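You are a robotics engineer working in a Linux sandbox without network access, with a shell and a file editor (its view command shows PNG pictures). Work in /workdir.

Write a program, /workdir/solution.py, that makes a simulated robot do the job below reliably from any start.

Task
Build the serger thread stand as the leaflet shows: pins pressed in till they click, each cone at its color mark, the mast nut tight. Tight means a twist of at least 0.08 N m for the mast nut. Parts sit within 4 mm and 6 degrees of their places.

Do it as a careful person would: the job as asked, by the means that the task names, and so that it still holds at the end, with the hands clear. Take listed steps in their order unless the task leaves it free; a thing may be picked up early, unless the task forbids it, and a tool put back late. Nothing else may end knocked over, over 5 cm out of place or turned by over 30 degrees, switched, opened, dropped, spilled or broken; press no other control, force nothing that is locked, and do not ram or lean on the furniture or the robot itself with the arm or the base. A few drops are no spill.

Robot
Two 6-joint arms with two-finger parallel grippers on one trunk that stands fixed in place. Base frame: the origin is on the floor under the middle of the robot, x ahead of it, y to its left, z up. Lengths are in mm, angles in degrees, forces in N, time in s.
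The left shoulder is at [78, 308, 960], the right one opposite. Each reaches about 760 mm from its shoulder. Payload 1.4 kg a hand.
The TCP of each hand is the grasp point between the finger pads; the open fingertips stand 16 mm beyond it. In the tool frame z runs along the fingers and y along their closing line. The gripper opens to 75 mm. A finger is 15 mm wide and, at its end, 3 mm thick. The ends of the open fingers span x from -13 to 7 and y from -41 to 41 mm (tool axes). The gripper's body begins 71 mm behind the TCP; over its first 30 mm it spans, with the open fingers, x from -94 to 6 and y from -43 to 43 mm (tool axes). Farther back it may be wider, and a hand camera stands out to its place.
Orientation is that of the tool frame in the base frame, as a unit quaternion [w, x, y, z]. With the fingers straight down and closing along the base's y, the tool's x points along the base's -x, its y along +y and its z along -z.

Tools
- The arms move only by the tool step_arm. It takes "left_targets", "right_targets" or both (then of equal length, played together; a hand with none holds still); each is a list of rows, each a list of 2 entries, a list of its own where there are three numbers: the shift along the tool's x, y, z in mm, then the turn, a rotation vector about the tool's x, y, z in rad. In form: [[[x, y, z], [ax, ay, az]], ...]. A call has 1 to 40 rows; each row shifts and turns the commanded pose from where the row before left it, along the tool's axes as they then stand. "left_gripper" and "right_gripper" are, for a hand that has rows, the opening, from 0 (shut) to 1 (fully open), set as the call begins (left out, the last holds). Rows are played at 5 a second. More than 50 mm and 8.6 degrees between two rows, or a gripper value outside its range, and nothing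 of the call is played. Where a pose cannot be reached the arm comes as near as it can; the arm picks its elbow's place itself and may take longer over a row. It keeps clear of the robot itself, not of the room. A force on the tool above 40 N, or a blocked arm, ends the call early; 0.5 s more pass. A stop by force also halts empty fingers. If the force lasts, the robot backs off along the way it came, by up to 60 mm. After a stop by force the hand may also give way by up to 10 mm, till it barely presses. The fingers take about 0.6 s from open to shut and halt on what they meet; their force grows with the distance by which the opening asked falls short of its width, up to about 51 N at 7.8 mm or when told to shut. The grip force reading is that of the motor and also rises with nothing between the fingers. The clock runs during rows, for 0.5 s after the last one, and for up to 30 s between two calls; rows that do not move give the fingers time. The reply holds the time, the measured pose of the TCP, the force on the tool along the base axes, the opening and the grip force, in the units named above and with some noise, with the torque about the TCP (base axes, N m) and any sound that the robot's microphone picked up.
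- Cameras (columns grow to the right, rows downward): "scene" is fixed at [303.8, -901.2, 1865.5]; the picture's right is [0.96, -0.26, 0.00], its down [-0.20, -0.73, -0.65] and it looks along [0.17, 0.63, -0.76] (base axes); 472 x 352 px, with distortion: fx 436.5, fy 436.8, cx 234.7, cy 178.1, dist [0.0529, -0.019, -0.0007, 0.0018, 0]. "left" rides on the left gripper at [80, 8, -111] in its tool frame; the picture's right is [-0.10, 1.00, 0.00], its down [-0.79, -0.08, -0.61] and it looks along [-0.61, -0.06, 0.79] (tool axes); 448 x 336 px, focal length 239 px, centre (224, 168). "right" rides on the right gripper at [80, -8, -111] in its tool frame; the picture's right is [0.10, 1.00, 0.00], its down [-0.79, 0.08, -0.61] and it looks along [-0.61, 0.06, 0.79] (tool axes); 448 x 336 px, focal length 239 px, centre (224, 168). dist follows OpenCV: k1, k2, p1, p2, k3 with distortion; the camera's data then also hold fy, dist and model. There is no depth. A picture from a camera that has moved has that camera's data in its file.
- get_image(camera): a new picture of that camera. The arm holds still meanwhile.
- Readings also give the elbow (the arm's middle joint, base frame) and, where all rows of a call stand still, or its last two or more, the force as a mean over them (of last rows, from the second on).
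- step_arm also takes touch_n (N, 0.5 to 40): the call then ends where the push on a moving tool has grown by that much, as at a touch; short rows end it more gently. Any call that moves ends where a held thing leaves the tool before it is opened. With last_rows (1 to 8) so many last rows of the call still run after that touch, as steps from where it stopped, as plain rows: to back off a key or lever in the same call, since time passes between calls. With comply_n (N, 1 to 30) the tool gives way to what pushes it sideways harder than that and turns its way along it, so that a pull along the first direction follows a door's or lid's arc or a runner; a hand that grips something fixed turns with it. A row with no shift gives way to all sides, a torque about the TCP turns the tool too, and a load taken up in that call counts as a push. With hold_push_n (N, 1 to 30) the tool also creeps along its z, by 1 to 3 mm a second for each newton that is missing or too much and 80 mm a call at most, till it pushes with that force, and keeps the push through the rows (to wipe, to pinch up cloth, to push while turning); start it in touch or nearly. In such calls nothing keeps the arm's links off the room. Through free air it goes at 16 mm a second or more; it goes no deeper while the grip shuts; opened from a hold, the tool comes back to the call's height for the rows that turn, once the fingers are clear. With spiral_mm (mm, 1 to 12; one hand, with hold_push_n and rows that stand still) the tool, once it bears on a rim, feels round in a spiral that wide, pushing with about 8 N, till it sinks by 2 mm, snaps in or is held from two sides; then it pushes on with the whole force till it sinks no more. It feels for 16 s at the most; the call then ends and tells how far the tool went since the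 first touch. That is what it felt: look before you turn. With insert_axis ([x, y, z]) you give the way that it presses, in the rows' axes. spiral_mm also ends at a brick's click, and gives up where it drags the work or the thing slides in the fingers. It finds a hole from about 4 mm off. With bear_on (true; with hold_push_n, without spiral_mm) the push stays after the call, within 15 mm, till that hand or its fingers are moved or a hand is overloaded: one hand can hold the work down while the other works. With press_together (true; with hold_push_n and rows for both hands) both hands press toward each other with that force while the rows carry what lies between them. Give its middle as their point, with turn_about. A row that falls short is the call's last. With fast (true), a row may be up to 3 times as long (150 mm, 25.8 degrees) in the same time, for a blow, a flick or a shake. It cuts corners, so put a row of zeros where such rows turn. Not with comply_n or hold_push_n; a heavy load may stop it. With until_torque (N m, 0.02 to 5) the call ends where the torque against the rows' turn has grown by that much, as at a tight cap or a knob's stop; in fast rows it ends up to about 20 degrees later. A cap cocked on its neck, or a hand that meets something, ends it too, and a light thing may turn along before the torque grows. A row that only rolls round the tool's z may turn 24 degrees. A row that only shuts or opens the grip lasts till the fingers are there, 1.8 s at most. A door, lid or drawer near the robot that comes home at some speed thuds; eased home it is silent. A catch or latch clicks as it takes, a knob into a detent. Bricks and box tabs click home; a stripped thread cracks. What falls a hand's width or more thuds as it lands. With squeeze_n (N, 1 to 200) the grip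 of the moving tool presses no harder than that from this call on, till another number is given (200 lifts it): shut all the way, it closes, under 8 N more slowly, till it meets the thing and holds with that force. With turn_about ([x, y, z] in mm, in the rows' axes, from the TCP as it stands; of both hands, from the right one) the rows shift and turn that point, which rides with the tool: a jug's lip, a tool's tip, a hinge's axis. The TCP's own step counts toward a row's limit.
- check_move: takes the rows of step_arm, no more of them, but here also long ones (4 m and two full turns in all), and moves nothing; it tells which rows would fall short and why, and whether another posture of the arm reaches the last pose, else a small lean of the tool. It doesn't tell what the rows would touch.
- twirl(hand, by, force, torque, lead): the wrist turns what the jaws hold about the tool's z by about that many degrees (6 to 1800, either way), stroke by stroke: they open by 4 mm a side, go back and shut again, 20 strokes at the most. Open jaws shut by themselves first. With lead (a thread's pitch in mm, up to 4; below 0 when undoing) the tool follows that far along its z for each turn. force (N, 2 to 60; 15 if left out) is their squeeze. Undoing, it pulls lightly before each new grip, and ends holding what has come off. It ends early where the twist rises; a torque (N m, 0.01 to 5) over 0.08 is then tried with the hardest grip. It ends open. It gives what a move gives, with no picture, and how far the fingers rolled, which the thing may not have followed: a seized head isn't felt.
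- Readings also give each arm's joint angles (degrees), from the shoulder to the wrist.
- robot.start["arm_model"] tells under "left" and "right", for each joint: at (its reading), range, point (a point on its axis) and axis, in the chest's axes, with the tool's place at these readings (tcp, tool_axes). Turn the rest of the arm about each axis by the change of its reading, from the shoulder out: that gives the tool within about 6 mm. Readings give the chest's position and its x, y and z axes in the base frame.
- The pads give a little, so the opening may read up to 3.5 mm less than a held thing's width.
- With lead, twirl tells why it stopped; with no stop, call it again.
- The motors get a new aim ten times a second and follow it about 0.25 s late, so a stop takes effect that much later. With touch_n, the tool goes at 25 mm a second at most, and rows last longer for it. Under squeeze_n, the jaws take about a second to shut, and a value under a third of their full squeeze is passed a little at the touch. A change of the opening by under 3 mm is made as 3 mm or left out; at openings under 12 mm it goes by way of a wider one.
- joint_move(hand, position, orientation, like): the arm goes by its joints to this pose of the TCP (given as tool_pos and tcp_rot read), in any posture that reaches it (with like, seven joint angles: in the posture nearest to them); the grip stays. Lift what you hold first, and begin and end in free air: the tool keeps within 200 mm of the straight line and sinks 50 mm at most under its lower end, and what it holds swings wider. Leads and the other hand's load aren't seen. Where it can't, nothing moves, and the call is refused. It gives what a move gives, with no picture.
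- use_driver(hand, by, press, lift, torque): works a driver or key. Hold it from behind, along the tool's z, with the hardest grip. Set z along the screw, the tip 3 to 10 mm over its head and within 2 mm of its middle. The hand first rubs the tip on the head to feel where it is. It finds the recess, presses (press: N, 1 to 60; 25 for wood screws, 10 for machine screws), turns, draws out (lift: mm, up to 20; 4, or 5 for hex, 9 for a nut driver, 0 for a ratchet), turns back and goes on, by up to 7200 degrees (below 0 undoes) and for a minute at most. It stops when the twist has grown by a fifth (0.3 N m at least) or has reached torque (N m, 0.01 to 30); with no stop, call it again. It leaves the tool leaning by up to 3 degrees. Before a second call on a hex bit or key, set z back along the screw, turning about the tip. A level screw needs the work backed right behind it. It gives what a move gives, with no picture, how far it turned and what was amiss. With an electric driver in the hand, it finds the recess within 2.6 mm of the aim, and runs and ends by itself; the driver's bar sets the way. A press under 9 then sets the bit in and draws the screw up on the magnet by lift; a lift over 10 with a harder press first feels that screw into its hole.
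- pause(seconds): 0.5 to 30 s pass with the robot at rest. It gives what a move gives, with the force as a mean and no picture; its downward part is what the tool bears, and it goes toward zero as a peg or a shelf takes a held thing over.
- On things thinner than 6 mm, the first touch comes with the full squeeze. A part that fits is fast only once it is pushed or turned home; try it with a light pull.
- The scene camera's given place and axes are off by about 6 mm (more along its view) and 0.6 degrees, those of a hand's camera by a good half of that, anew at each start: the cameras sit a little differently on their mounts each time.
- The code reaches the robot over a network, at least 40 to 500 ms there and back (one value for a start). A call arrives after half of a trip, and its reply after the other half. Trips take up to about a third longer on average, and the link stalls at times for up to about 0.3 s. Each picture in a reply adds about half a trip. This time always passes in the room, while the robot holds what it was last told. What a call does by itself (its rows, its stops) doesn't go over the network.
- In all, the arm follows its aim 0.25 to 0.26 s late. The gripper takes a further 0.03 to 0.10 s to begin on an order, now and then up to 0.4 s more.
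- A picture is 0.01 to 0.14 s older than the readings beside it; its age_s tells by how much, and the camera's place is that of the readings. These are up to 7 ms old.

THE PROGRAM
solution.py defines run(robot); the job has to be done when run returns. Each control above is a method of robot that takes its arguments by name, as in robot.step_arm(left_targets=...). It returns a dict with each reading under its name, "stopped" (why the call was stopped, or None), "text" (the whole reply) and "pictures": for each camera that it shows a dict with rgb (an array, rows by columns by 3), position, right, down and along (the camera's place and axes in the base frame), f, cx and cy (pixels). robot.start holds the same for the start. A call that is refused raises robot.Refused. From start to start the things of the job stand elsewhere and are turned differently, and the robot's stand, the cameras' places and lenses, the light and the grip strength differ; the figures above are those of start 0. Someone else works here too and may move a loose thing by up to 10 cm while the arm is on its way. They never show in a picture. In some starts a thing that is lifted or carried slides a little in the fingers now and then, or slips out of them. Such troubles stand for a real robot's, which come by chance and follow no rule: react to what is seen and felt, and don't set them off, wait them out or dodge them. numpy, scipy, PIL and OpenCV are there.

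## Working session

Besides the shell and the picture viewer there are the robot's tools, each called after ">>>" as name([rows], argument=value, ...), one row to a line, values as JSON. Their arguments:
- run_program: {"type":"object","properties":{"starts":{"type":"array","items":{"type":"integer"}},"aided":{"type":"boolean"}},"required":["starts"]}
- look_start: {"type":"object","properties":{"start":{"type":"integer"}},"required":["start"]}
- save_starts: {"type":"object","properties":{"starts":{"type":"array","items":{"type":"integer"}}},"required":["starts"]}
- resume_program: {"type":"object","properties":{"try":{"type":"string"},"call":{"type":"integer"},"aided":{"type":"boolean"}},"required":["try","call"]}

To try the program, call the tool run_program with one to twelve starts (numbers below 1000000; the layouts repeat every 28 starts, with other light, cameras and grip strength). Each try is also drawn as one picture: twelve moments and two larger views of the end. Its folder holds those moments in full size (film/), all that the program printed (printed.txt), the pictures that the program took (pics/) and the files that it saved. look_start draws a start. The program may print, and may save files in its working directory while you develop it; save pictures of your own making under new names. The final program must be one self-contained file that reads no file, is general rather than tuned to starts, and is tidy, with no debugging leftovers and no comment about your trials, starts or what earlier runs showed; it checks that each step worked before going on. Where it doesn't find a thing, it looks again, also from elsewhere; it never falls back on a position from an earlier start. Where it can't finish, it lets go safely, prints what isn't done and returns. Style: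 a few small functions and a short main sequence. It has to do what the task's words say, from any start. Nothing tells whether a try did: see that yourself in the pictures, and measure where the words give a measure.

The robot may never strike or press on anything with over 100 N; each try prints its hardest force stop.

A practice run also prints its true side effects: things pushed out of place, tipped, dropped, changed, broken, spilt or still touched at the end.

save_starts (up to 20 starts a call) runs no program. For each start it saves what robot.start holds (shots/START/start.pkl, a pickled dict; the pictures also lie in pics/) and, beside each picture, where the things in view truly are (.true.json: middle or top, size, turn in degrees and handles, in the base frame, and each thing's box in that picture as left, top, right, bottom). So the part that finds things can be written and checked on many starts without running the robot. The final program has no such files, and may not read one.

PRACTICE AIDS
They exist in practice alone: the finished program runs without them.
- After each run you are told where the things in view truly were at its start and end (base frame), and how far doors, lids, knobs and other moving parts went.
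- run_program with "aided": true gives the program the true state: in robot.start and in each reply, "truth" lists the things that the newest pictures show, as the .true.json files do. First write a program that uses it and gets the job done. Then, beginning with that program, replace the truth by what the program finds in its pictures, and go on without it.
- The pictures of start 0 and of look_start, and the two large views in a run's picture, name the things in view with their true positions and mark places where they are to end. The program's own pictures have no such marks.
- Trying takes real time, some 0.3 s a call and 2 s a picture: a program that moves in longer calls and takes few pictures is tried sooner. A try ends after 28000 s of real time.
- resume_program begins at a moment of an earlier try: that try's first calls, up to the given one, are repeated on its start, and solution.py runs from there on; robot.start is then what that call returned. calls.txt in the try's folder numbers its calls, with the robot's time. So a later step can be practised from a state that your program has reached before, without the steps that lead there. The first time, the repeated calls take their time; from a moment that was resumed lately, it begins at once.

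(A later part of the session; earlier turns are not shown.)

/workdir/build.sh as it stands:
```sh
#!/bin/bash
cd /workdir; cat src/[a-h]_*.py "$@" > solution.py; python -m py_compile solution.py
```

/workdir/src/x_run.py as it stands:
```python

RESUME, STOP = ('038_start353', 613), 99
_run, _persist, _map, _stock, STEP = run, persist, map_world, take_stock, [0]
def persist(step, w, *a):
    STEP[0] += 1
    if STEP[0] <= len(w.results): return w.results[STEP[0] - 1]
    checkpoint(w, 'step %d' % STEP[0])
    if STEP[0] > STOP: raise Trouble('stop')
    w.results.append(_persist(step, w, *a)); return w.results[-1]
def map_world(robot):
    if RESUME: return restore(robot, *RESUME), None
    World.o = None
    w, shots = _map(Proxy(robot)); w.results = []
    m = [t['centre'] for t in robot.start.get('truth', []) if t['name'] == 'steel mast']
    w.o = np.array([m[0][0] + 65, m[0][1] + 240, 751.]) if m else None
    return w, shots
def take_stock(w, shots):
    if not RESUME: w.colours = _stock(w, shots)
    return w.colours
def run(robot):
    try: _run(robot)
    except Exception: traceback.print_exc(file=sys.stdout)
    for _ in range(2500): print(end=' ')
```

```bash
cd /workdir && cat src/f_do.py
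```

```text
# ---------------------------------------------------------------- handling

# How a part goes on: how far above its seat it meets its mate, the sink that proves that it is in, the force
# for feeling that, the greatest force for pressing it home, and by how many degrees it is turned to and fro.
Fit = namedtuple('Fit', 'rim sink probe press yaw')
FITS = {'pin': Fit(12, 2.5, 7, 34, 0), 'holder': Fit(80, 8, 2, 4, 0), 'cone': Fit(76, 8, 2, 5, 0),
        'mast': Fit(22, 7, 4, 12, 2), 'extension': Fit(20, 7, 4, 12, 2), 'bar': Fit(22, 7, 2, 8, 3),
        'nut': Fit(4, 2, 2, 3, 8)}


def slide(part, anyhow):
    """How a held part may have moved: downward between the pads and about their closing line, or anyhow."""
    down = np.r_[part.parent.pose[2, :3] * (1, 0, 1), 0, 0, 0]
    doubt = spread((6, .5, 6), (1, 7, 1)) if anyhow else spread(.1, (.1, 1.5, .1)) + np.outer(down, down) * 1.5 ** 2
    A = adjoint(inv(part.local))
    return A @ doubt @ A.T


def look(arm, *loose):
    """Takes a picture and updates the map, with these parts and the held ones free to have moved."""
    world, shot = arm.world, arm.snap()
    held = [a.load for a in world.arms if a.load]
    for part in set(loose) & set(world.parts) - set(held):
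        part.loosen(spread(.3, .4))
    for anyhow in False, True:
        for part in held:
            part.loosen(slide(part, anyhow))
        arm.take_in(shot, dict.fromkeys([*held, *loose]))
        if not any(part.seen > 15 and part.match < .45 for part in held):
            break
    return shot


def colour_shown(part, shot):
    """The share of a part's outline along which the picture has the part's colour."""
    points, normals, weights, layers = part.world.visible(shot.pose, part)
    return weights @ sample(shot.colours, layers, pixels(apply(inv(shot.pose) @ part.pose, points)) - 3 * normals) / weights.sum()


def watch(arm, part, *loose):
    """Looks at a part and its neighbours. Those that are no longer where they were are taken off the map."""
    shot = look(arm, *loose, part)
    if shot.pose is None:
        raise Trouble('cannot make out the scene round the ' + part.kind)
    near = [p for p in arm.world.parts if p.known and not p.parent and norm((p.pose - part.pose)[:3, 3]) < 170]
    moved = [p for p in near if p.seen > 15 and p.match < .3
             and (p is part or not (p.done or p.steady) and colour_shown(p, shot) < .35)]
    for p in moved:
        p.known = False
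    if moved:
        raise Trouble('the %s has moved' % moved[0].kind)


def seize(grasp, part):
    """Closes in on a part, from above and looking on the way, and grips it."""
    arm = grasp.arm
    arm.span = grasp.width
    arm.grip(arm.span + SPARE)
    part.misses.append(part.pose @ grasp.tool)
    above = shift(z=np.array([80, 60, 40])) @ part.pose @ grasp.tool @ shift(z=-55)
    q, room = arm.rough(above)
    for pose in above[(room > 2) & (clearance(arm.outline(q, 75)[0], arm.obstacles()) > 19) & (part.parent is None)][:1]:
        arm.travel(pose)
        watch(arm, part)
    arm.travel(part.pose @ grasp.tool @ shift(z=-55))
    for back in (20, 0):
        watch(arm, part)
        arm.line(part.pose @ grasp.tool @ shift(z=-back))
        arm.settle(part.pose @ grasp.tool @ shift(z=-back), 1.7)
    watch(arm, part)
    arm.settle(part.pose @ grasp.tool, 1.3)
    arm.grip(0)
    if abs(arm.opening + 1 - grasp.width) > 4.5:
        part.known = part.parent is not None
        raise Trouble('missed the ' + part.kind)
    part.misses.pop()
    by_wall = part.kind == 'cone' and grasp.width < 20
    part.put(part.pose, spread(2.5, 4.5) if by_wall else spread(.9, 1.5), arm)
    arm.load = part


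def back_off(arm):
    arm.trim = np.zeros(6)
    arm.line(arm.pose @ shift(z=-50))


def let_go(arm):
    arm.load = None
    arm.grip(max(arm.opening + 4, arm.span + SPARE))
    back_off(arm)


def fetch(part, how):
    """Picks a part up and, if the plan says so, hands it over. Returns the arm that holds it."""
    arm = how.first.arm
    arm.other.park()
    seize(how.first, part)
    arm.line(shift(z=35) @ arm.pose, 7)
    look(arm)
    if how.second:
        arm.travel(how.meeting @ inv(part.local))
        look(arm)
        seize(how.second, part)
        let_go(arm)
        arm.park()
        arm = arm.other
        look(arm)
    return arm


def suits(arm, pose, rise, force=0):
    """Of the poses that are the same for the held part: how well the best one suits the arm, and its turn."""
    part = arm.load
    scores = rate(arm, pose @ spins(part.kind) @ inv(part.local), np.full(len(spins(part.kind)), arm.opening), rise, part, force)
    return scores.max(), spins(part.kind)[scores.argmax()]


class Mating:
    """The moves that put a held part onto or into its host."""

    def __init__(self, arm, host, seat):
        self.arm, self.part, self.host, self.fit = arm, arm.load, host, FITS[arm.load.kind]
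        score, spin = suits(arm, host.pose @ seat, self.fit.rim + 10, self.fit.press)
        self.seat, self.offset = seat @ spin, (0, 0)
        if score <= 0:
            unload(arm)
            raise Trouble('cannot bring the %s to its place with this grip' % self.part.kind)

    def tool(self, height, lean=(0, 0, 0)):
        rim = self.host.pose @ self.seat @ shift(*self.offset, self.fit.rim)
        return rim @ twist(np.r_[0, 0, 0, np.radians(lean)]) @ shift(z=height - self.fit.rim) @ inv(self.part.local)

    def height(self):
        return (inv(self.host.pose @ self.seat) @ self.part.pose)[2, 3]

    def stray(self, mm):
        self.offset = self.arm.world.random.normal(size=2).clip(-2, 2) * mm

    def hover(self):
        self.arm.approach(self.tool(self.fit.rim + 4), self.part.local[:3, 3])

    def mouth(self):
        return (self.host.pose @ self.seat)[:3, 3] + (0, 0, self.fit.rim)

    def inspect(self, both):
        """Looks at the part and its host. The other hand's camera adds what the own one can hardly tell: depth."""
        look(self.arm, self.host)
        if both:
            view(self.arm.other, self.mouth(), 0, 45, 250, self.mouth()[2] + 20)
            self.arm.other.park()

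    def push(self, heights, force, rock=0., yaw=1.):
        """Pushes the part to these heights, rocking and turning it by some degrees."""
        a = np.arange(len(heights)) * np.pi / 3
        leans = np.c_[np.cos(a), np.sin(a), yaw * self.fit.yaw * np.sin(a * .75)] * rock
        leans[-1] = 0
        force = min(force, strength(self.arm, self.arm.rough(self.tool(0))[0], self.mouth()))
        return self.arm.follow([self.tool(h, lean) for h, lean in zip(heights, leans)], force, self.mouth())

    def engage(self):
        """Feels for the hole at the spot that the cameras give, then around it."""
        rim, sink = self.fit.rim, self.fit.sink
        self.arm.travel(self.tool(rim + 25))
        look(self.arm, self.host)
        self.arm.line(self.tool(rim + 12))
        for k in range(24):
            self.stray(min(.25 * k, 1.8))
            if k % 3 == 0:
                self.hover()
                self.inspect(k % 6 == (0 if self.part.kind in ('bar', 'nut') else 3))
            self.hover()
            if abs(self.arm.trim).max() == TRIM and self.height() > rim + 7:
                break
            self.push(rim + np.array([2, 0, -2]), 0)
            self.push(np.linspace(rim - 2, rim - sink - 4, 10), self.fit.probe, .7)
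            if self.height() < rim - sink:
                return
        self.arm.trim = np.zeros(6)
        self.arm.line(self.tool(rim + 30))
        unload(self.arm)
        raise Trouble('the %s does not go on' % self.part.kind)

    def lower(self):
        """Slides the part down, easing it off and aside where it catches, and presses until it clicks or is home."""
        catches = 0
        while (before := self.height()) > 9.5 and catches < 24:
            self.push(np.linspace(before, max(before - 18, 0), 9), self.fit.probe, .5, 1 + catches % 4)
            if self.height() > before - 2:
                catches += 1
                self.stray(1.2)
                self.push([self.height() + 3] * 5, 0)
                if catches % 4 == 0:
                    self.inspect(True)
                self.push(self.height() - np.array([2, 4]), 0)
        for force in np.r_[np.arange(10, self.fit.press, 5), [self.fit.press] * 3]:
            text = self.push([max(self.height() - 4, 0)] * 14, force, 1.2)
            if 'snap' in text or self.part.kind != 'pin' and self.height() < 2.5:
                return
        if self.part.kind == 'pin' or self.height() > 7:
            raise Trouble('the %s does not go home' % self.part.kind)


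def put_down(arm, rest):
    part = arm.load
    score, spin = suits(arm, rest, 30)
    if score <= 0:
        raise Trouble('cannot put the %s down there' % part.kind)
    rest = rest @ spin
    arm.travel(shift(z=30) @ rest @ inv(part.local))
    look(arm)
    arm.line(shift(z=12) @ rest @ inv(part.local))
    arm.approach(shift(z=5) @ rest @ inv(part.local), part.local[:3, 3], 1.5)
    arm.follow([shift(z=z) @ rest @ inv(part.local) for z in (3, 1, 0, -1, -2, -2)], 1, rest[:3, 3])
    part.put(rest, spread((3, 3, .5), 2))
    let_go(arm)
    watch(arm, part)


def unload(arm, anyhow=False):
    """Puts what a hand holds down on a free place: so that it rests there or, if anyhow, at last just as it is held."""
    part = arm.load
    poses = [rest for heading in (None, 0, 180, 45, -45, 135, -135, 90, -90) for rest in rests(part, heading)]
    lowest = apply(part.pose, part.edges[:, :3])[:, 2].min()
    for rest in poses + [shift(*(pose - part.pose)[:2, 3], -lowest) @ part.pose for pose in poses if anyhow]:
        if suits(arm, rest, 30)[0] > 0:
            return put_down(arm, rest)
    raise Trouble('no place to put the %s down' % part.kind)


def bring(parts, goal):
    """Gets the handiest of these parts into a hand that can take it to the goal, by way of the mat if that is better.
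    A nut that may be tilted is first set down flat: its tilt can hardly be seen."""
    fit = FITS[parts[0].kind]
    there = ratings(parts[0], goal, fit.rim + 10, fit.press)
    options = [(part, ratings(part, part.pose, 30)) for part in parts]
    part, here = max(options, key=lambda o: max(p.score for p in plan_direct(*o, there)) + .2 * np.max(o[1]))
    how = plan(part, here, there)
    merit = how.score * (part.kind != 'nut' or lies_level(part, part.pose))
    if merit < (.6 if part.kind in ('holder', 'cone') else .3):
        score, first, rest = plan_relay(part, here, there)
        if score > merit + .12:
            put_down(fetch(part, first), rest)
            how = plan(part, ratings(part, part.pose, 30), there)
    if how.score <= 0:
        raise Trouble('cannot reach the ' + part.kind)
    return fetch(part, how)


def sits(part, goal):
    """Whether a part is at its goal. A nut that is anywhere near it can only be on the stud."""
    miss = inv(goal) @ part.pose
    mm, degrees = (8, 25) if part.kind == 'nut' else (3.5, 6)
    return norm(miss[:2, 3]) < mm and -10 < miss[2, 3] < 3.5 and miss[2, 2] > np.cos(np.radians(degrees))


def plumb(part, level, rise=.3):
    """Takes a part on the mast for plumb again, within its play. It keeps its turn."""
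    sway = .2 + level / 110
    part.put(shift(ROW, 0, level) @ turn('z', bearing(part.pose)), spread((sway, sway, rise), (.9, .9, 3.5)))


def swayed(world):
    """The mast and what it carries, to be found afresh."""
    stack = [p for p in world.parts if p.done and p.kind in LEVELS]
    for part in stack:
        plumb(part, LEVELS[part.kind])
    return stack


def mount(arm, host, seat):
    """Puts the held part on its seat, lets go and sees that it sits there."""
    part, mating = arm.load, Mating(arm, host, seat)
    mating.engage()
    mating.lower()
    part.put(host.pose @ mating.seat, spread(.7, .7))
    let_go(arm)
    watch(arm, part, *swayed(arm.world))
    if not sits(part, host.pose @ seat):
        raise Trouble('the %s does not sit right' % part.kind)


def plan_strokes(nut, seat):
    """The grasp that turns the nut farthest in one go, at the start of its stroke, and the stroke's angle."""
    tools, widths, _ = grasps('nut')
    options = []
    for arm, scores in zip(nut.world.arms, ratings(nut, seat, 12)):
        worst = scores = scores * (.6 - tools[..., 2, 2].clip(-.6, .5))
        for steps in range(1, 9):
            worst = np.minimum(worst, np.roll(scores, steps, 0))
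            spin, k = np.unravel_index(worst.argmax(), worst.shape)
            options.append((worst.max() * steps ** .7, Grasp(arm, tools[spin, k], widths[k]), steps * GRIPS['nut'][0]))
    score, grasp, angle = max(options, key=lambda o: o[0])
    if score <= 0:
        raise Trouble('cannot reach the nut to turn it')
    return grasp, angle


class Screwing:
    """The moves that screw the nut down on the bar."""

    def __init__(self, nut, bar):
        self.nut, self.bar, self.turned = nut, bar, 0
        self.take_aim()
        (self.arm, self.grasp, self.arm.span), self.angle = plan_strokes(nut, self.seat)
        self.idle = [[.06] for _ in range(1 + self.angle // 36)]  # the free nut's twists, for each piece of a stroke

    def take_aim(self):
        self.seat = shift(*apply(self.bar.pose, [(0, 0, self.bar.high[2])])[0])
        self.height = np.clip(self.nut.pose[2, 3] - self.seat[2, 3], 0, 7)

    def tool(self, degrees=0, lift=0):
        return self.seat @ turn('z', degrees) @ shift(z=self.height + lift) @ self.grasp

    def inspect(self):
        plumb(self.nut, np.clip(self.nut.pose[2, 3], LEVELS['bar'] + 12, LEVELS['bar'] + 20), 1)
        look(self.arm, *swayed(self.arm.world), self.nut)

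    def skew(self):
        """By how many degrees the bar has been carried along, beyond its share of the mast's play."""
        return 88 - (bearing(self.bar.pose) + 90) % 180

    def holds(self):
        return self.arm.opening > self.arm.span - 5

    def close_in(self):
        self.arm.other.park()
        self.arm.grip(self.arm.span + SPARE)
        self.arm.travel(self.tool(0, 12 - self.height) @ shift(z=-45))
        self.inspect()
        self.take_aim()
        self.arm.line(self.tool(0, 8))

    def grip(self, squeeze):
        self.take_aim()
        self.arm.approach(self.tool(), inv(self.grasp)[:3, 3], 1.5)
        self.arm.grip(0, squeeze)
        if not self.holds():
            self.nut.known = False
            raise Trouble('missed the nut')

    def stroke(self):
        """Turns the nut in short pieces, since a tight one soon rolls out of the fingers. Returns how far the twist
        has risen over that of the free nut, once the nut is nearly down."""
        arm, axis, low, rise = self.arm, self.seat[:3, 3], self.height < 2.5, 0
        poses = self.tool(np.linspace(0, -self.angle, self.angle // 5 + 1))
        for piece, idle in zip(np.array_split(poses, len(self.idle)), self.idle):
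            with contextlib.suppress(Trouble):
                arm.follow(piece, 2, axis, until_torque=.25 if low else 1)
            if not self.holds():
                break
            felt = arm.torque[2] + np.cross(arm.pose[:3, 3] - axis, arm.force)[2] / 1000
            if not low:
                idle.append(felt)
            elif (rise := felt - np.median(idle)) > .15:
                break
        self.turned = bearing(arm.pose @ inv(self.tool()))
        return rise

    def straighten(self):
        for _ in range(3 * self.holds()):
            self.inspect()
            self.turned += np.clip(self.skew(), 0, 8)
            self.arm.follow([self.tool(self.turned)] * 2)

    def swing_back(self):
        self.arm.grip(self.arm.span + SPARE)
        self.arm.follow(self.tool(np.linspace(self.turned, 0, self.angle // 6), 9))


def tighten(nut, bar):
    """Screws the nut down until its twist has risen in three strokes in a row, and sets the bar straight again."""
    screwing, tight, squeeze = Screwing(nut, bar), 0, 27
    screwing.close_in()
    for k, turns in enumerate(np.arange(0, 11, screwing.angle / 360)):
        screwing.grip(squeeze)
        rise = screwing.stroke()
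        tight = tight + 1 if rise > .09 else 0
        if rise < .15 and (tight or turns > 7.5):
            squeeze = min(squeeze + 8, 60)
        if tight > 2:
            screwing.straighten()
        screwing.swing_back()
        if k % 2 == 0 or tight > 2:
            screwing.inspect()
        if tight > 2 and abs(screwing.skew()) < 2.5:
            return back_off(screwing.arm)
    raise Trouble('the nut does not get tight')
```

```bash
cd /workdir && sed -i "s/^RESUME, STOP = .*/RESUME, STOP = None, 99/" src/x_run.py && ./build.sh src/x_dbg.py src/x_log.py src/x_run.py && grep -n "^RESUME" solution.py && cat src/a_geo.py src/b_shapes.py src/c_map.py
```

```text
1790:RESUME, STOP = None, 99
"""Builds the serger thread stand with two arms: pins, holders, cones, mast, extension, guide bar and nut.

The arms' readings are too rough for fits of a millimetre. So the outlines of the kit's shapes are fitted to the hand
cameras' pictures, and one Kalman filter keeps the poses of all parts and the errors of both arms. Grasps, hand-overs
and routes are planned on that map; each part is felt into its seat and seen there before the next is taken.
"""
import contextlib
import functools
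import itertools
from collections import namedtuple

import cv2
import numpy as np
from scipy.spatial import ConvexHull
from scipy.spatial.transform import Rotation

inv, norm = np.linalg.inv, np.linalg.norm


# ---------------------------------------------------------------- poses (4 x 4, mm)

def shift(x=0., y=0., z=0.):
    T = np.tile(np.eye(4), np.broadcast(x, y, z).shape + (1, 1))
    T[..., 0, 3], T[..., 1, 3], T[..., 2, 3] = x, y, z
    return T


def turn(axis, degrees):
    i, j = {'x': (1, 2), 'y': (2, 0), 'z': (0, 1)}[axis]
    a = np.radians(degrees)
    T = shift(0 * a)
    T[..., i, i] = T[..., j, j] = np.cos(a)
    T[..., j, i], T[..., i, j] = np.sin(a), -np.sin(a)
    return T


def twist(v):
    """The pose for a shift and a rotation vector."""
    T = shift(*v[:3])
    T[:3, :3] = Rotation.from_rotvec(v[3:]).as_matrix()
    return T


def untwist(T):
    return np.r_[T[:3, 3], Rotation.from_matrix(T[:3, :3]).as_rotvec()]


def bearing(T):
    return np.degrees(np.arctan2(T[1, 0], T[0, 0]))


def apply(T, points):
    return np.asarray(points, float) @ np.swapaxes(T[..., :3, :3], -1, -2) + T[..., None, :3, 3]


def unit(v):
    return v / (norm(v, axis=-1, keepdims=True) + 1e-12)


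def grid(*axes):
    return np.array(list(itertools.product(*axes)), float)


# ---------------------------------------------------------------- arm kinematics

LIMITS = np.array([[-140, -88, -76, -88, -88, -118], [140, 118, 88, 88, 88, 118]])
DOWN = turn('y', 180)


def links(root, q):
    """Frames of the six joints and of the tool, for joint angles q (..., 6)."""
    steps = [('z', shift()), ('y', shift(20)), ('y', shift(z=264)), ('y', shift(245, 0, 60)),
             ('z', shift(74)), ('z', turn('y', 90))]
    frames = [root]
    for k, (axis, offset) in enumerate(steps):
        frames.append(frames[-1] @ offset @ turn(axis, q[..., k]))
    return frames[1:] + [frames[-1] @ shift(44, 0, 166.3)]


def joint_axes(frames):
    """The places and directions of the joints' axes, each (..., 6, 3)."""
    return (np.stack([f[..., :3, 3] for f in frames[:6]], -2),
            np.stack([f[..., :3, k] for f, k in zip(frames, (2, 1, 1, 1, 2, 2))], -2))


def solve(root, T):
    """Joint angles for tool poses T, and how many degrees they have left to their limits."""
    T = inv(root) @ T @ shift(-44, 0, -166.3)
    swing = np.degrees(np.arctan2(T[..., 1, 3], T[..., 0, 3]))
    T = turn('z', -swing) @ T
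    pitch, side = np.arctan2(-T[..., 2, 2], T[..., 0, 2]), np.arcsin(T[..., 1, 2].clip(-1, 1))
    x, z = T[..., 0, 3] - 20 - 74 * np.cos(pitch), T[..., 2, 3] + 74 * np.sin(pitch)
    fore, span = np.hypot(245, 60), np.hypot(x, z)
    bend = np.arccos(((span ** 2 - 264 ** 2 - fore ** 2) / (2 * 264 * fore)).clip(-1, 1))
    upper = np.degrees(np.arctan2(x, z) - np.arctan2(fore * np.sin(bend), 264 + fore * np.cos(bend)))
    elbow = np.degrees(bend - np.arctan2(245, 60))
    pitch, side = np.degrees(pitch), np.degrees(side)
    rest = turn('y', -90) @ turn('z', -side) @ turn('y', -pitch) @ T
    roll = np.degrees(np.arctan2(rest[..., 1, 0], rest[..., 0, 0]))
    q = np.stack([swing, upper, elbow, pitch - upper - elbow, side, roll], -1)
    room = np.minimum(q - LIMITS[0], LIMITS[1] - q)
    room[..., 2] = np.minimum(LIMITS[1, 2] - elbow, (264 + fore - span) / 2)
    return q, room.min(-1)


# ---------------------------------------------------------------- shapes

class Solid:
    """A convex body: its face planes, and samples along its edges (place, step, two normals)."""

    def __init__(self, corners, step=3.):
        corners = np.asarray(corners, float)
        hull = ConvexHull(corners)
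        self.corners = corners[hull.vertices]
        self.planes = hull.equations[np.unique(hull.equations.round(4), axis=0, return_index=True)[1]]
        edges = []
        for i, k in itertools.product(range(len(hull.neighbors)), range(3)):
            j = hull.neighbors[i, k]
            normals = hull.equations[[i, j], :3]
            if j > i and normals[0] @ normals[1] < .99999:
                a, b = corners[np.delete(hull.simplices[i], k)]
                n = round(norm(b - a) / step + .4)
                edges += [np.r_[a + (b - a) * (t + .5) / n, (b - a) / n, normals.ravel()] for t in range(n)]
        self.edges = np.array(edges)

    def distance(self, points):
        return (points @ self.planes[:, :3].T + self.planes[:, 3]).max(-1)

    def hides(self, eye, points, margin):
        a = self.planes[:, :3] @ eye + self.planes[:, 3] - margin
        b = points @ self.planes[:, :3].T + self.planes[:, 3] - margin
        t = a / (a - b + 1e-12)
        enter, leave = np.where(a > 0, np.where(b > 0, 2, t), 0).max(1), np.where((a <= 0) & (b > 0), t, 1).min(1)
        return (enter < leave) & (a.max() > 0)


class Shape:
    """Solids that move as one."""
    pose = shift()

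    def __init__(self, solids):
        self.solids = solids
        if solids:
            self.edges = np.vstack([s.edges for s in solids])
            corners = np.vstack([s.corners for s in solids])
            self.low, self.high = corners.min(0), corners.max(0)
            self.middle = (self.low + self.high) / 2

    def gaps(self, balls):
        """The least distance from each set of balls (..., n, 4) to this shape; 35 at most."""
        flat = balls.reshape(-1, 4)
        gaps, points = np.full(len(flat), 35.), apply(inv(self.pose), flat[:, :3])
        near = np.flatnonzero(np.maximum(self.low - points, points - self.high).max(1) < flat[:, 3] + 35)
        for solid in self.solids if len(near) else ():
            gaps[near] = np.minimum(gaps[near], solid.distance(points[near]) - flat[near, 3])
        return gaps.reshape(balls.shape[:-1]).min(-1)

    def balls(self):
        points = np.vstack([self.edges[::len(self.edges) // 70, :3], self.middle])
        return np.c_[points, np.zeros(len(points))]


def box(xs, ys, zs, step=3.):
    return Solid(grid(xs, ys, zs), step)


def square(width, z0, z1, x=0., y=0.):
    return box((x - width / 2, x + width / 2), (y - width / 2, y + width / 2), (z0, z1), 2.)


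def lathe(*profile, x=0., y=0., sides=24):
    a = np.arange(sides) * 2 * np.pi / sides
    return Solid([(x + r * np.cos(t), y + r * np.sin(t), z) for r, z in profile for t in a])


def bore(radius, z, x=0., y=0.):
    return lathe((radius, z - .1), (radius, z + .1), x=x, y=y, sides=16)


def fingers(opening):
    """The two fingers in the tool frame."""
    cuts = [(14.2, -6.3, 0, 2.7, 2.7), (-12, -28.7, .7, 7.5, 4), (-50.5, -63, 3.3, 23.4, 12), (-63, -63, 3.3, 23.4, 12)]
    return [Solid([(x, side * (opening / 2 + y), z) for z, rear, inner, front_y, rear_y in piece
                   for x, y in ((6, inner), (6, front_y), (rear, inner), (rear, rear_y))], 1.5)
            for side in (1, -1) for piece in (cuts[:2], cuts[1:])]


def hand(opening):
    return fingers(opening) + [box((-94, 9), (-62, 62), (-100, -58), 50), box((-100, -12), (-32, 32), (-205, -100), 50),
                               box((-12, 106), (-24, 24), (-145, -130), 50), box((70, 106), (-28, 28), (-140, -102), 50)]


def hand_balls(opening, side):
    """Balls (x, y, z, radius) that fill the hand, in the tool frame."""
    balls = []
    for z in (13, 6, -2, -12, -24, -37, -50):
        rear, thick = np.interp(z, (-50, 14), (-63, -6)), np.interp(z, (-50, -12, 14), (20, 7, 2.8))
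        for x in np.linspace(6 - thick / 2, rear + thick / 3, int(3 - z / 14)):
            balls += [(x, s * (opening / 2 + thick / 2), z, thick / 2 + .5) for s in (1, -1)]
    width = max(opening / 2 + 10, 30)
    balls += [(x, y, -74, 17) for x in (-5, -30, -55, -80) for y in np.linspace(-width, width, 4)]
    balls += [(-85, y, -107, 20) for y in (-15, 15)] + [(-44, 0, z, 36) for z in (-110, -140, -170)]
    return np.array(balls + [(86, 8 * side, -117, 31), (55, 5 * side, -125, 14), (25, 0, -125, 14), (0, 0, -125, 14)])


def carried(T, balls):
    return np.concatenate([apply(T, balls[:, :3]), np.broadcast_to(balls[:, 3:], T.shape[:-2] + (len(balls), 1))], -1)


def clearance(balls, shapes):
    return np.min([shape.gaps(balls) for shape in shapes], axis=0)


# The kit. The board's frame has its origin on the middle of the mat; a part's lies on the middle of its foot.
HEIGHT, MAT, TABLE, DECK, ROW = 751, (175, 420), -11, 21.7, 45
HOLES, THREADS = (-56, 56, -138, 138), ('red', 'green', 'blue', 'yellow')
RACK = [(-70, 227 + 46 * k) for k in range(4)]
BLOCKS = {'mast': (-65, -240), 'extension': (-65, -300)}
LEVELS = {'mast': 22, 'extension': 112, 'bar': 202}
SHAPES = {
    'mat': [box((-175, 173.7), (-420, 419), (-.1, 0), 8.)],
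    'racks': [box((-86, -54), (211, 381), (0, 14))] + [square(29.2, 0, 17.6, *xy) for xy in BLOCKS.values()],
    'socket': [square(21.8, DECK, 43.6, ROW), square(11.85, 43.5, 43.7, ROW)],
    'base': [box((-5, 95), (-180, 180), (3, DECK))] + [bore(3.9, DECK, ROW, y) for y in HOLES]
    + [box((-5.1, 10), (y - 15.8, y + 15.8), (12.1, DECK + .1)) for y in HOLES],
    'pin': [lathe((3.7, 0), (3.7, 12), sides=16), lathe((5.73, 12), (5.73, 89.8), (3.9, 92), sides=16)],
    'holder': [lathe((29.2, 0), (29.2, 3.9)), lathe((20.4, 3.9), (17, 34)), bore(5.6, 34)],
    'cone': [lathe((26.1, 0), (25, 8)), lathe((25, 8), (27.5, 11), (20.3, 92.5), (13.4, 96.8)),
             lathe((13.2, 96.6), (12.3, 105)), bore(9.2, 105), bore(21.2, 0)],
    'mast': [square(11.7, 0, 22), square(18.6, 22, 110), square(11.9, 109.9, 110.1)],
    'extension': [square(11.8, 0, 86.8), square(19.4, 86.8, 89.8), square(9.9, 89.8, 100.9),
                  lathe((3, 100.9), (3, 111.8), sides=12)],
    'bar': [box((-10.1, 10.1), (-152, 152), (0, 12)), square(10.1, -.1, 12.1)]
    + [bore(6.7, z, 0, y) for y in HOLES for z in (0, 12)],
    'nut': [lathe((13, 0), (13.2, 13.8), (11.5, 15.8)), bore(3.3, 0)],
}


# ---------------------------------------------------------------- where things are: one Kalman filter

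FOCAL, CENTRE = 239.1, np.array([223.5, 167.5])
COLOURS = {  # lowest and highest log(red / green), log(blue / green) and log(green)
    'pink': ((.1, -.1, 3.9), (.38, .16, 6)), 'wood': ((0, -.6, 4.3), (.35, -.16, 6)),
    'white': ((-.1, -.15, 4.7), (.1, .1, 6)), 'dark': ((-.15, -.25, 0), (.15, .18, 4.85)),
    'red': ((.55, -.2, 0), (9, .3, 6)), 'green': ((-9, -9, 0), (-.15, -.12, 6)),
    'blue': ((-9, .22, 0), (0, 9, 6)), 'yellow': ((-.1, -9, 4), (.35, -.6, 6)),
    'grey': ((-.12, -.2, 3.8), (.12, .15, 5.2)), None: ((9, 9, 9), (9, 9, 9))}
PAINT = {'mat': 'pink', 'base': 'white', 'holder': 'white', 'bar': 'white', 'nut': 'dark', 'pin': 'dark',
         'extension': 'dark', 'socket': 'dark', 'mast': 'grey'}


def adjoint(T):
    A = np.kron(np.eye(2), T[:3, :3])
    A[:3, 3:] = np.cross(T[:3, 3], T[:3, :3].T).T
    return A


def spread(mm, degrees):
    """A pose's covariance from standard deviations along and about its axes."""
    return np.diag(np.r_[np.ones(3) * mm, np.radians(np.ones(3) * degrees)] ** 2)


def pixels(points):
    return points[..., :2] / np.maximum(points[..., 2:], 1) * FOCAL + CENTRE


def sample(maps, layers, uv):
    u, v = np.moveaxis((uv + .5).astype(int).clip(0, (447, 335)), -1, 0)
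    return maps[layers, v, u]


class Body(Shape):
    """Something with an estimated pose in its parent's frame (the board's, if it has none)."""

    def __init__(self, world, kind, local, doubt, parent=None):
        super().__init__(SHAPES.get(kind, []))
        self.world, self.kind, self.local, self.parent = world, kind, local, parent
        self.slot = world.enrol(self, doubt)
        self.known, self.steady, self.done, self.colour = True, False, False, PAINT.get(kind)
        self.seen, self.match, self.misses = 0, 0, []

    @property
    def pose(self):
        return self.local if self.parent is None else self.parent.pose @ self.local

    @property
    def layer(self):
        return list(COLOURS).index(self.colour)

    def put(self, pose, doubt, parent=None):
        self.parent, self.known = parent, True
        self.local = pose if parent is None else inv(parent.pose) @ pose
        cov = self.world.cov
        cov[self.slot], cov[:, self.slot] = 0, 0
        cov[self.slot, self.slot] = doubt

    def loosen(self, doubt):
        self.world.cov[self.slot, self.slot] += doubt

    def frozen(self):
        copy = Shape(self.solids)
        copy.kind, copy.pose = self.kind, self.pose
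        return copy

    def nudge(self, step):
        self.local = self.local @ twist(step)

    def effect(self):
        return np.eye(6)

    def sensitivity(self):
        """How the filter's variables move this body, as a twist in the board's frame."""
        G = np.zeros((6, len(self.world.cov))) if self.parent is None else self.parent.sensitivity()
        G[:, self.slot] += adjoint(self.pose) @ self.effect()
        return G


class Shot:
    """A hand camera's picture with its edges and colours. The grey gripper at its foot sets the white balance."""

    def __init__(self, rgb):
        self.rgb, self.pose = rgb, None
        smooth = cv2.GaussianBlur(rgb.astype(np.float32), (0, 0), .7)
        self.gx, self.gy = cv2.Sobel(smooth, -1, 1, 0, scale=1 / 8), cv2.Sobel(smooth, -1, 0, 1, scale=1 / 8)
        self.ridges = np.array([self.ridge(np.cos(a), np.sin(a)) for a in np.arange(8) * np.pi / 8])
        red, green, blue = np.moveaxis(np.log(smooth + 8), 2, 0)
        tones = np.dstack([red - green, blue - green, green])
        tones[..., :2] -= .7 * np.median(tones[-40:, 150:300, :2], axis=(0, 1))
        self.colours = np.array([cv2.inRange(tones, *bounds) > 0 for bounds in COLOURS.values()], np.int8)

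    def ridge(self, c, s):
        g = norm(self.gx * c + self.gy * s, axis=2) - norm(self.gy * c - self.gx * s, axis=2)
        return cv2.GaussianBlur(cv2.dilate(((g - 2) / 14).clip(0, 1).astype(np.float32), np.ones((2, 2))), (0, 0), 1)

    def support(self, uv, normals, layers, reach):
        """How strongly the picture shows edges near these pixels, with the colours of these layers on their inner side."""
        way = np.round(np.arctan2(normals[:, 1], normals[:, 0]) * 8 / np.pi).astype(int) % 8
        step = normals * (2 + reach * (np.arange(len(way)) % 3))[:, None]
        contrast = sample(self.colours, layers, uv - step) - sample(self.colours, layers, uv + step)
        return sample(self.ridges, way, uv) + min(.3 + .1 * reach, 1) * contrast

    def offsets(self, uv, normals, reach):
        """The distance along each normal to the likeliest edge, and that edge's weight."""
        steps = np.arange(-reach - .5, reach + .6, .5)
        at = (uv[:, None] + steps[:, None] * normals[:, None]).astype(np.float32)
        gx, gy = (cv2.remap(g, at, None, cv2.INTER_LINEAR) for g in (self.gx, self.gy))
        c, s = normals.T[:, :, None, None]
        across, along = norm(gx * c + gy * s, axis=2), norm(gy * c - gx * s, axis=2)
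        mid = across[:, 1:-1]
        peaks = (mid >= across[:, :-2]) & (mid > across[:, 2:]) & (mid > 1.5 * along[:, 1:-1]) & (mid > 3.5)
        score = peaks * np.sqrt(mid) * np.exp(-.5 * (steps[1:-1] / (.6 * reach)) ** 2)
        i, j = np.arange(len(uv)), score.argmax(1)
        before, top, after = across[i, j], across[i, j + 1], across[i, j + 2]
        return (steps[j + 1] + .25 * (before - after) / np.minimum(before - 2 * top + after, -1e-6),
                (score[i, j] > 0) * np.minimum(top / 14, 1))


def outline(body, T):
    """A body's edge samples that show from a camera (T: body to camera): points, image normals, weights."""
    eye, edges = inv(T)[:3, 3], body.edges
    rays = unit(eye - edges[:, :3])
    a, b = (rays * edges[:, 6:9]).sum(1), (rays * edges[:, 9:]).sum(1)
    crease = ((edges[:, 6:9] * edges[:, 9:]).sum(1) < .85) & (body.kind != 'fingers')
    seen = apply(T, edges[:, :3])
    edges = edges[((a * b < 0) | crease & (a > 0)) & (seen[:, 2] > 25) & (abs(pixels(seen) - CENTRE) < CENTRE - 4).all(1)]
    for solid in body.solids:
        edges = edges[~solid.hides(eye, edges[:, :3], -.25)]
    uv, along, inward = (pixels(apply(T, edges[:, :3] + d)) for d in (0, edges[:, 3:6], .01 * (body.middle - edges[:, :3])))
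    normals = unit((along - uv)[:, ::-1] * (1, -1))
    normals[(normals * (inward - uv)).sum(1) > 0] *= -1
    return edges[:, :3], normals, np.minimum(norm(along - uv, axis=1) / 2.5, 1)


def jacobian(T, points, normals):
    """How a twist of a body moves its points along their image normals."""
    seen = apply(T, points)
    z = seen[:, 2:]
    g = FOCAL / z * np.c_[normals, -(normals * seen[:, :2]).sum(1, keepdims=True) / z] @ T[:3, :3]
    return np.c_[g, np.cross(points, g)]


def covered(eye, points, bodies):
    """Which points these bodies hide from the eye."""
    hidden = np.zeros(len(points), bool)
    for body in bodies:
        if body.kind not in ('mat', 'ground', 'leaflet') and len(points):
            back = inv(body.pose)
            origin, ends = apply(back, [eye])[0], apply(back, points)
            with np.errstate(all='ignore'):
                a, b = (body.low - 4 - origin) / (ends - origin), (body.high + 4 - origin) / (ends - origin)
            near = np.flatnonzero(np.minimum(a, b).max(1).clip(0) < np.maximum(a, b).min(1).clip(None, 1))
            for solid in body.solids if len(near) else ():
                hidden[near] |= solid.hides(origin, ends[near], 2 if body.kind == 'hand' else -.25)
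    return hidden


class World:
    """All bodies and the joint covariance of their poses."""

    def __init__(self):
        self.bodies, self.cov, self.random = [], np.zeros((0, 0)), np.random.default_rng(0)

    def enrol(self, body, doubt):
        n = len(self.cov)
        self.bodies.append(body)
        self.cov = np.pad(self.cov, (0, len(doubt)))
        self.cov[n:, n:] = doubt
        return slice(n, len(self.cov))

    def nudge(self, step):
        for body in self.bodies:
            if step[body.slot].any():
                body.nudge(step[body.slot])

    def present(self):
        return [b for b in self.bodies if b.known and b.solids]

    def visible(self, camera, body, others=None):
        """The samples of a body's outline that no other body hides from a camera at this pose."""
        points, normals, weights = outline(body, inv(camera) @ body.pose)
        if body.kind == 'fingers':
            keep = (points[:, 2] > -58) & (points[:, 0] > -42)
        else:
            keep = ~covered(camera[:3, 3], apply(body.pose, points), [b for b in others or self.present() if b is not body])
        return points[keep], normals[keep], weights[keep], np.full(keep.sum(), body.layer)

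    def climb(self, doubt, sights, count=1500):
        """The twist that fits outlines best to pictures, by ever closer draws from this doubt, and its score.
        Each sight is a shot, the pose for its camera and the samples that show in it."""
        root, best, size = np.linalg.cholesky(doubt), np.zeros((1, 6)), 1.3
        blur = max(norm(jacobian(*sight[1:4]) @ root, axis=1).mean() for sight in sights)
        while True:
            draws = np.vstack([best, best[self.random.integers(len(best), size=count)] + size * self.random.normal(size=(count, 6))])
            twists, score = draws @ root.T, 0
            for shot, T, *samples in sights:
                some = self.random.permutation(len(samples[0]))[:200 // len(sights) + 20]
                points, normals, weights, layers = (a[some] for a in samples)
                moved = points + twists[:, None, :3] + np.cross(twists[:, None, 3:], points)
                support = shot.support(pixels(apply(T, moved)), normals, layers, .4 * size * blur)
                score += support @ weights / weights.sum() * samples[2].sum() / sum(s[4].sum() for s in sights)
            order = np.argsort(.004 * (draws ** 2).sum(1) - score)[:12]
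            best, size = draws[order], size * .55
            if size * blur < .3:
                return root @ best[0], score[order[0]]

    def seek(self, shot, camera, bodies):
        """The step of the filter's variables that brings these bodies, as one, near their edges in the picture."""
        first, samples = bodies[0], [self.visible(camera.pose, b) for b in bodies]
        points = np.vstack([apply(inv(first.pose) @ b.pose, s[0]) for b, s in zip(bodies, samples)])
        normals, weights, layers = (np.concatenate([s[k] for s in samples]) for k in (1, 2, 3))
        if weights.sum() < 8:
            return np.zeros(len(self.cov))
        G = adjoint(inv(first.pose)) @ (first.sensitivity() - camera.sensitivity())
        doubt = G @ self.cov @ G.T + spread(.05, .01)
        best = self.climb(doubt, [(shot, inv(camera.pose) @ first.pose, points, normals, weights, layers)])[0]
        return self.cov @ G.T @ np.linalg.solve(doubt, best)

    def fit(self, shot, camera, bodies, total, reaches):
        """Draws the bodies' outlines onto the picture's edges; total is the step from the prior so far.
        Each outline as a whole may be a little off, or swollen by blur."""
        size, slack = len(self.cov), np.diag([.15] * 3 + [.0004] * 3 + [.8]) ** 2
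        for reach in reaches:
            rows, eye = [], camera.sensitivity()
            for body in bodies:
                points, normals, weights, _ = self.visible(camera.pose, body)
                body.seen, body.match = weights.sum(), 0
                if body.seen > 4:
                    T = inv(camera.pose) @ body.pose
                    G = np.vstack([adjoint(inv(body.pose)) @ (body.sensitivity() - eye), np.zeros(size)])
                    J = np.c_[jacobian(T, points, normals), np.ones(len(points))]
                    rows.append((body, G, J, weights, *shot.offsets(pixels(apply(T, points)), normals, reach)))
            step, H = np.zeros(size), np.zeros((size, size))
            for _ in range(3):
                H, g = np.zeros((size, size)), np.zeros(size)
                for body, G, J, weights, offsets, strength in rows:
                    miss = offsets - J @ (G @ step)
                    JW = J.T * (2 * weights * strength / (1 + (miss / (.3 * reach)) ** 2) ** 2)
                    damp = G.T @ inv(np.eye(7) + JW @ J @ slack)
                    H, g = H + damp @ JW @ J @ G, g + damp @ JW @ offsets
                    body.match = weights @ ((abs(miss) < .9) & (strength > 0)) / weights.sum()
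                step = np.linalg.solve(np.eye(size) + self.cov @ H, self.cov @ g - total)
            self.nudge(step)
            total += step
        return H

    def update(self, shot, camera, anchors, loose):
        """Takes in a picture: first the camera by the bodies that stay put, then the loose ones.
        Returns how much of their edges fits, and how much is in view."""
        prior, total = self.cov, self.seek(shot, camera, anchors)
        self.nudge(total)
        H = self.fit(shot, camera, anchors, total, (4, 3, 2))
        self.cov = np.linalg.solve(np.eye(len(H)) + prior @ H, prior)
        for body in loose:
            step = self.seek(shot, camera, [body])
            self.nudge(step)
            total += step
        self.cov = prior
        H = self.fit(shot, camera, anchors + loose, total, (3, 2, 2, 1.5))
        self.cov = np.linalg.solve(np.eye(len(H)) + prior @ H, prior)
        self.cov = (self.cov + self.cov.T) / 2
        witnesses = anchors + [b for b in loose if b.parent is None and b.match > .45]
        return sum(b.seen * b.match for b in witnesses), sum(b.seen for b in witnesses)

    def state(self):
        return self.cov.copy(), [dict(vars(body)) for body in self.bodies]

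    def restore(self, state):
        self.cov = state[0].copy()
        for body, values in zip(self.bodies, state[1]):
            vars(body).update(values)
```

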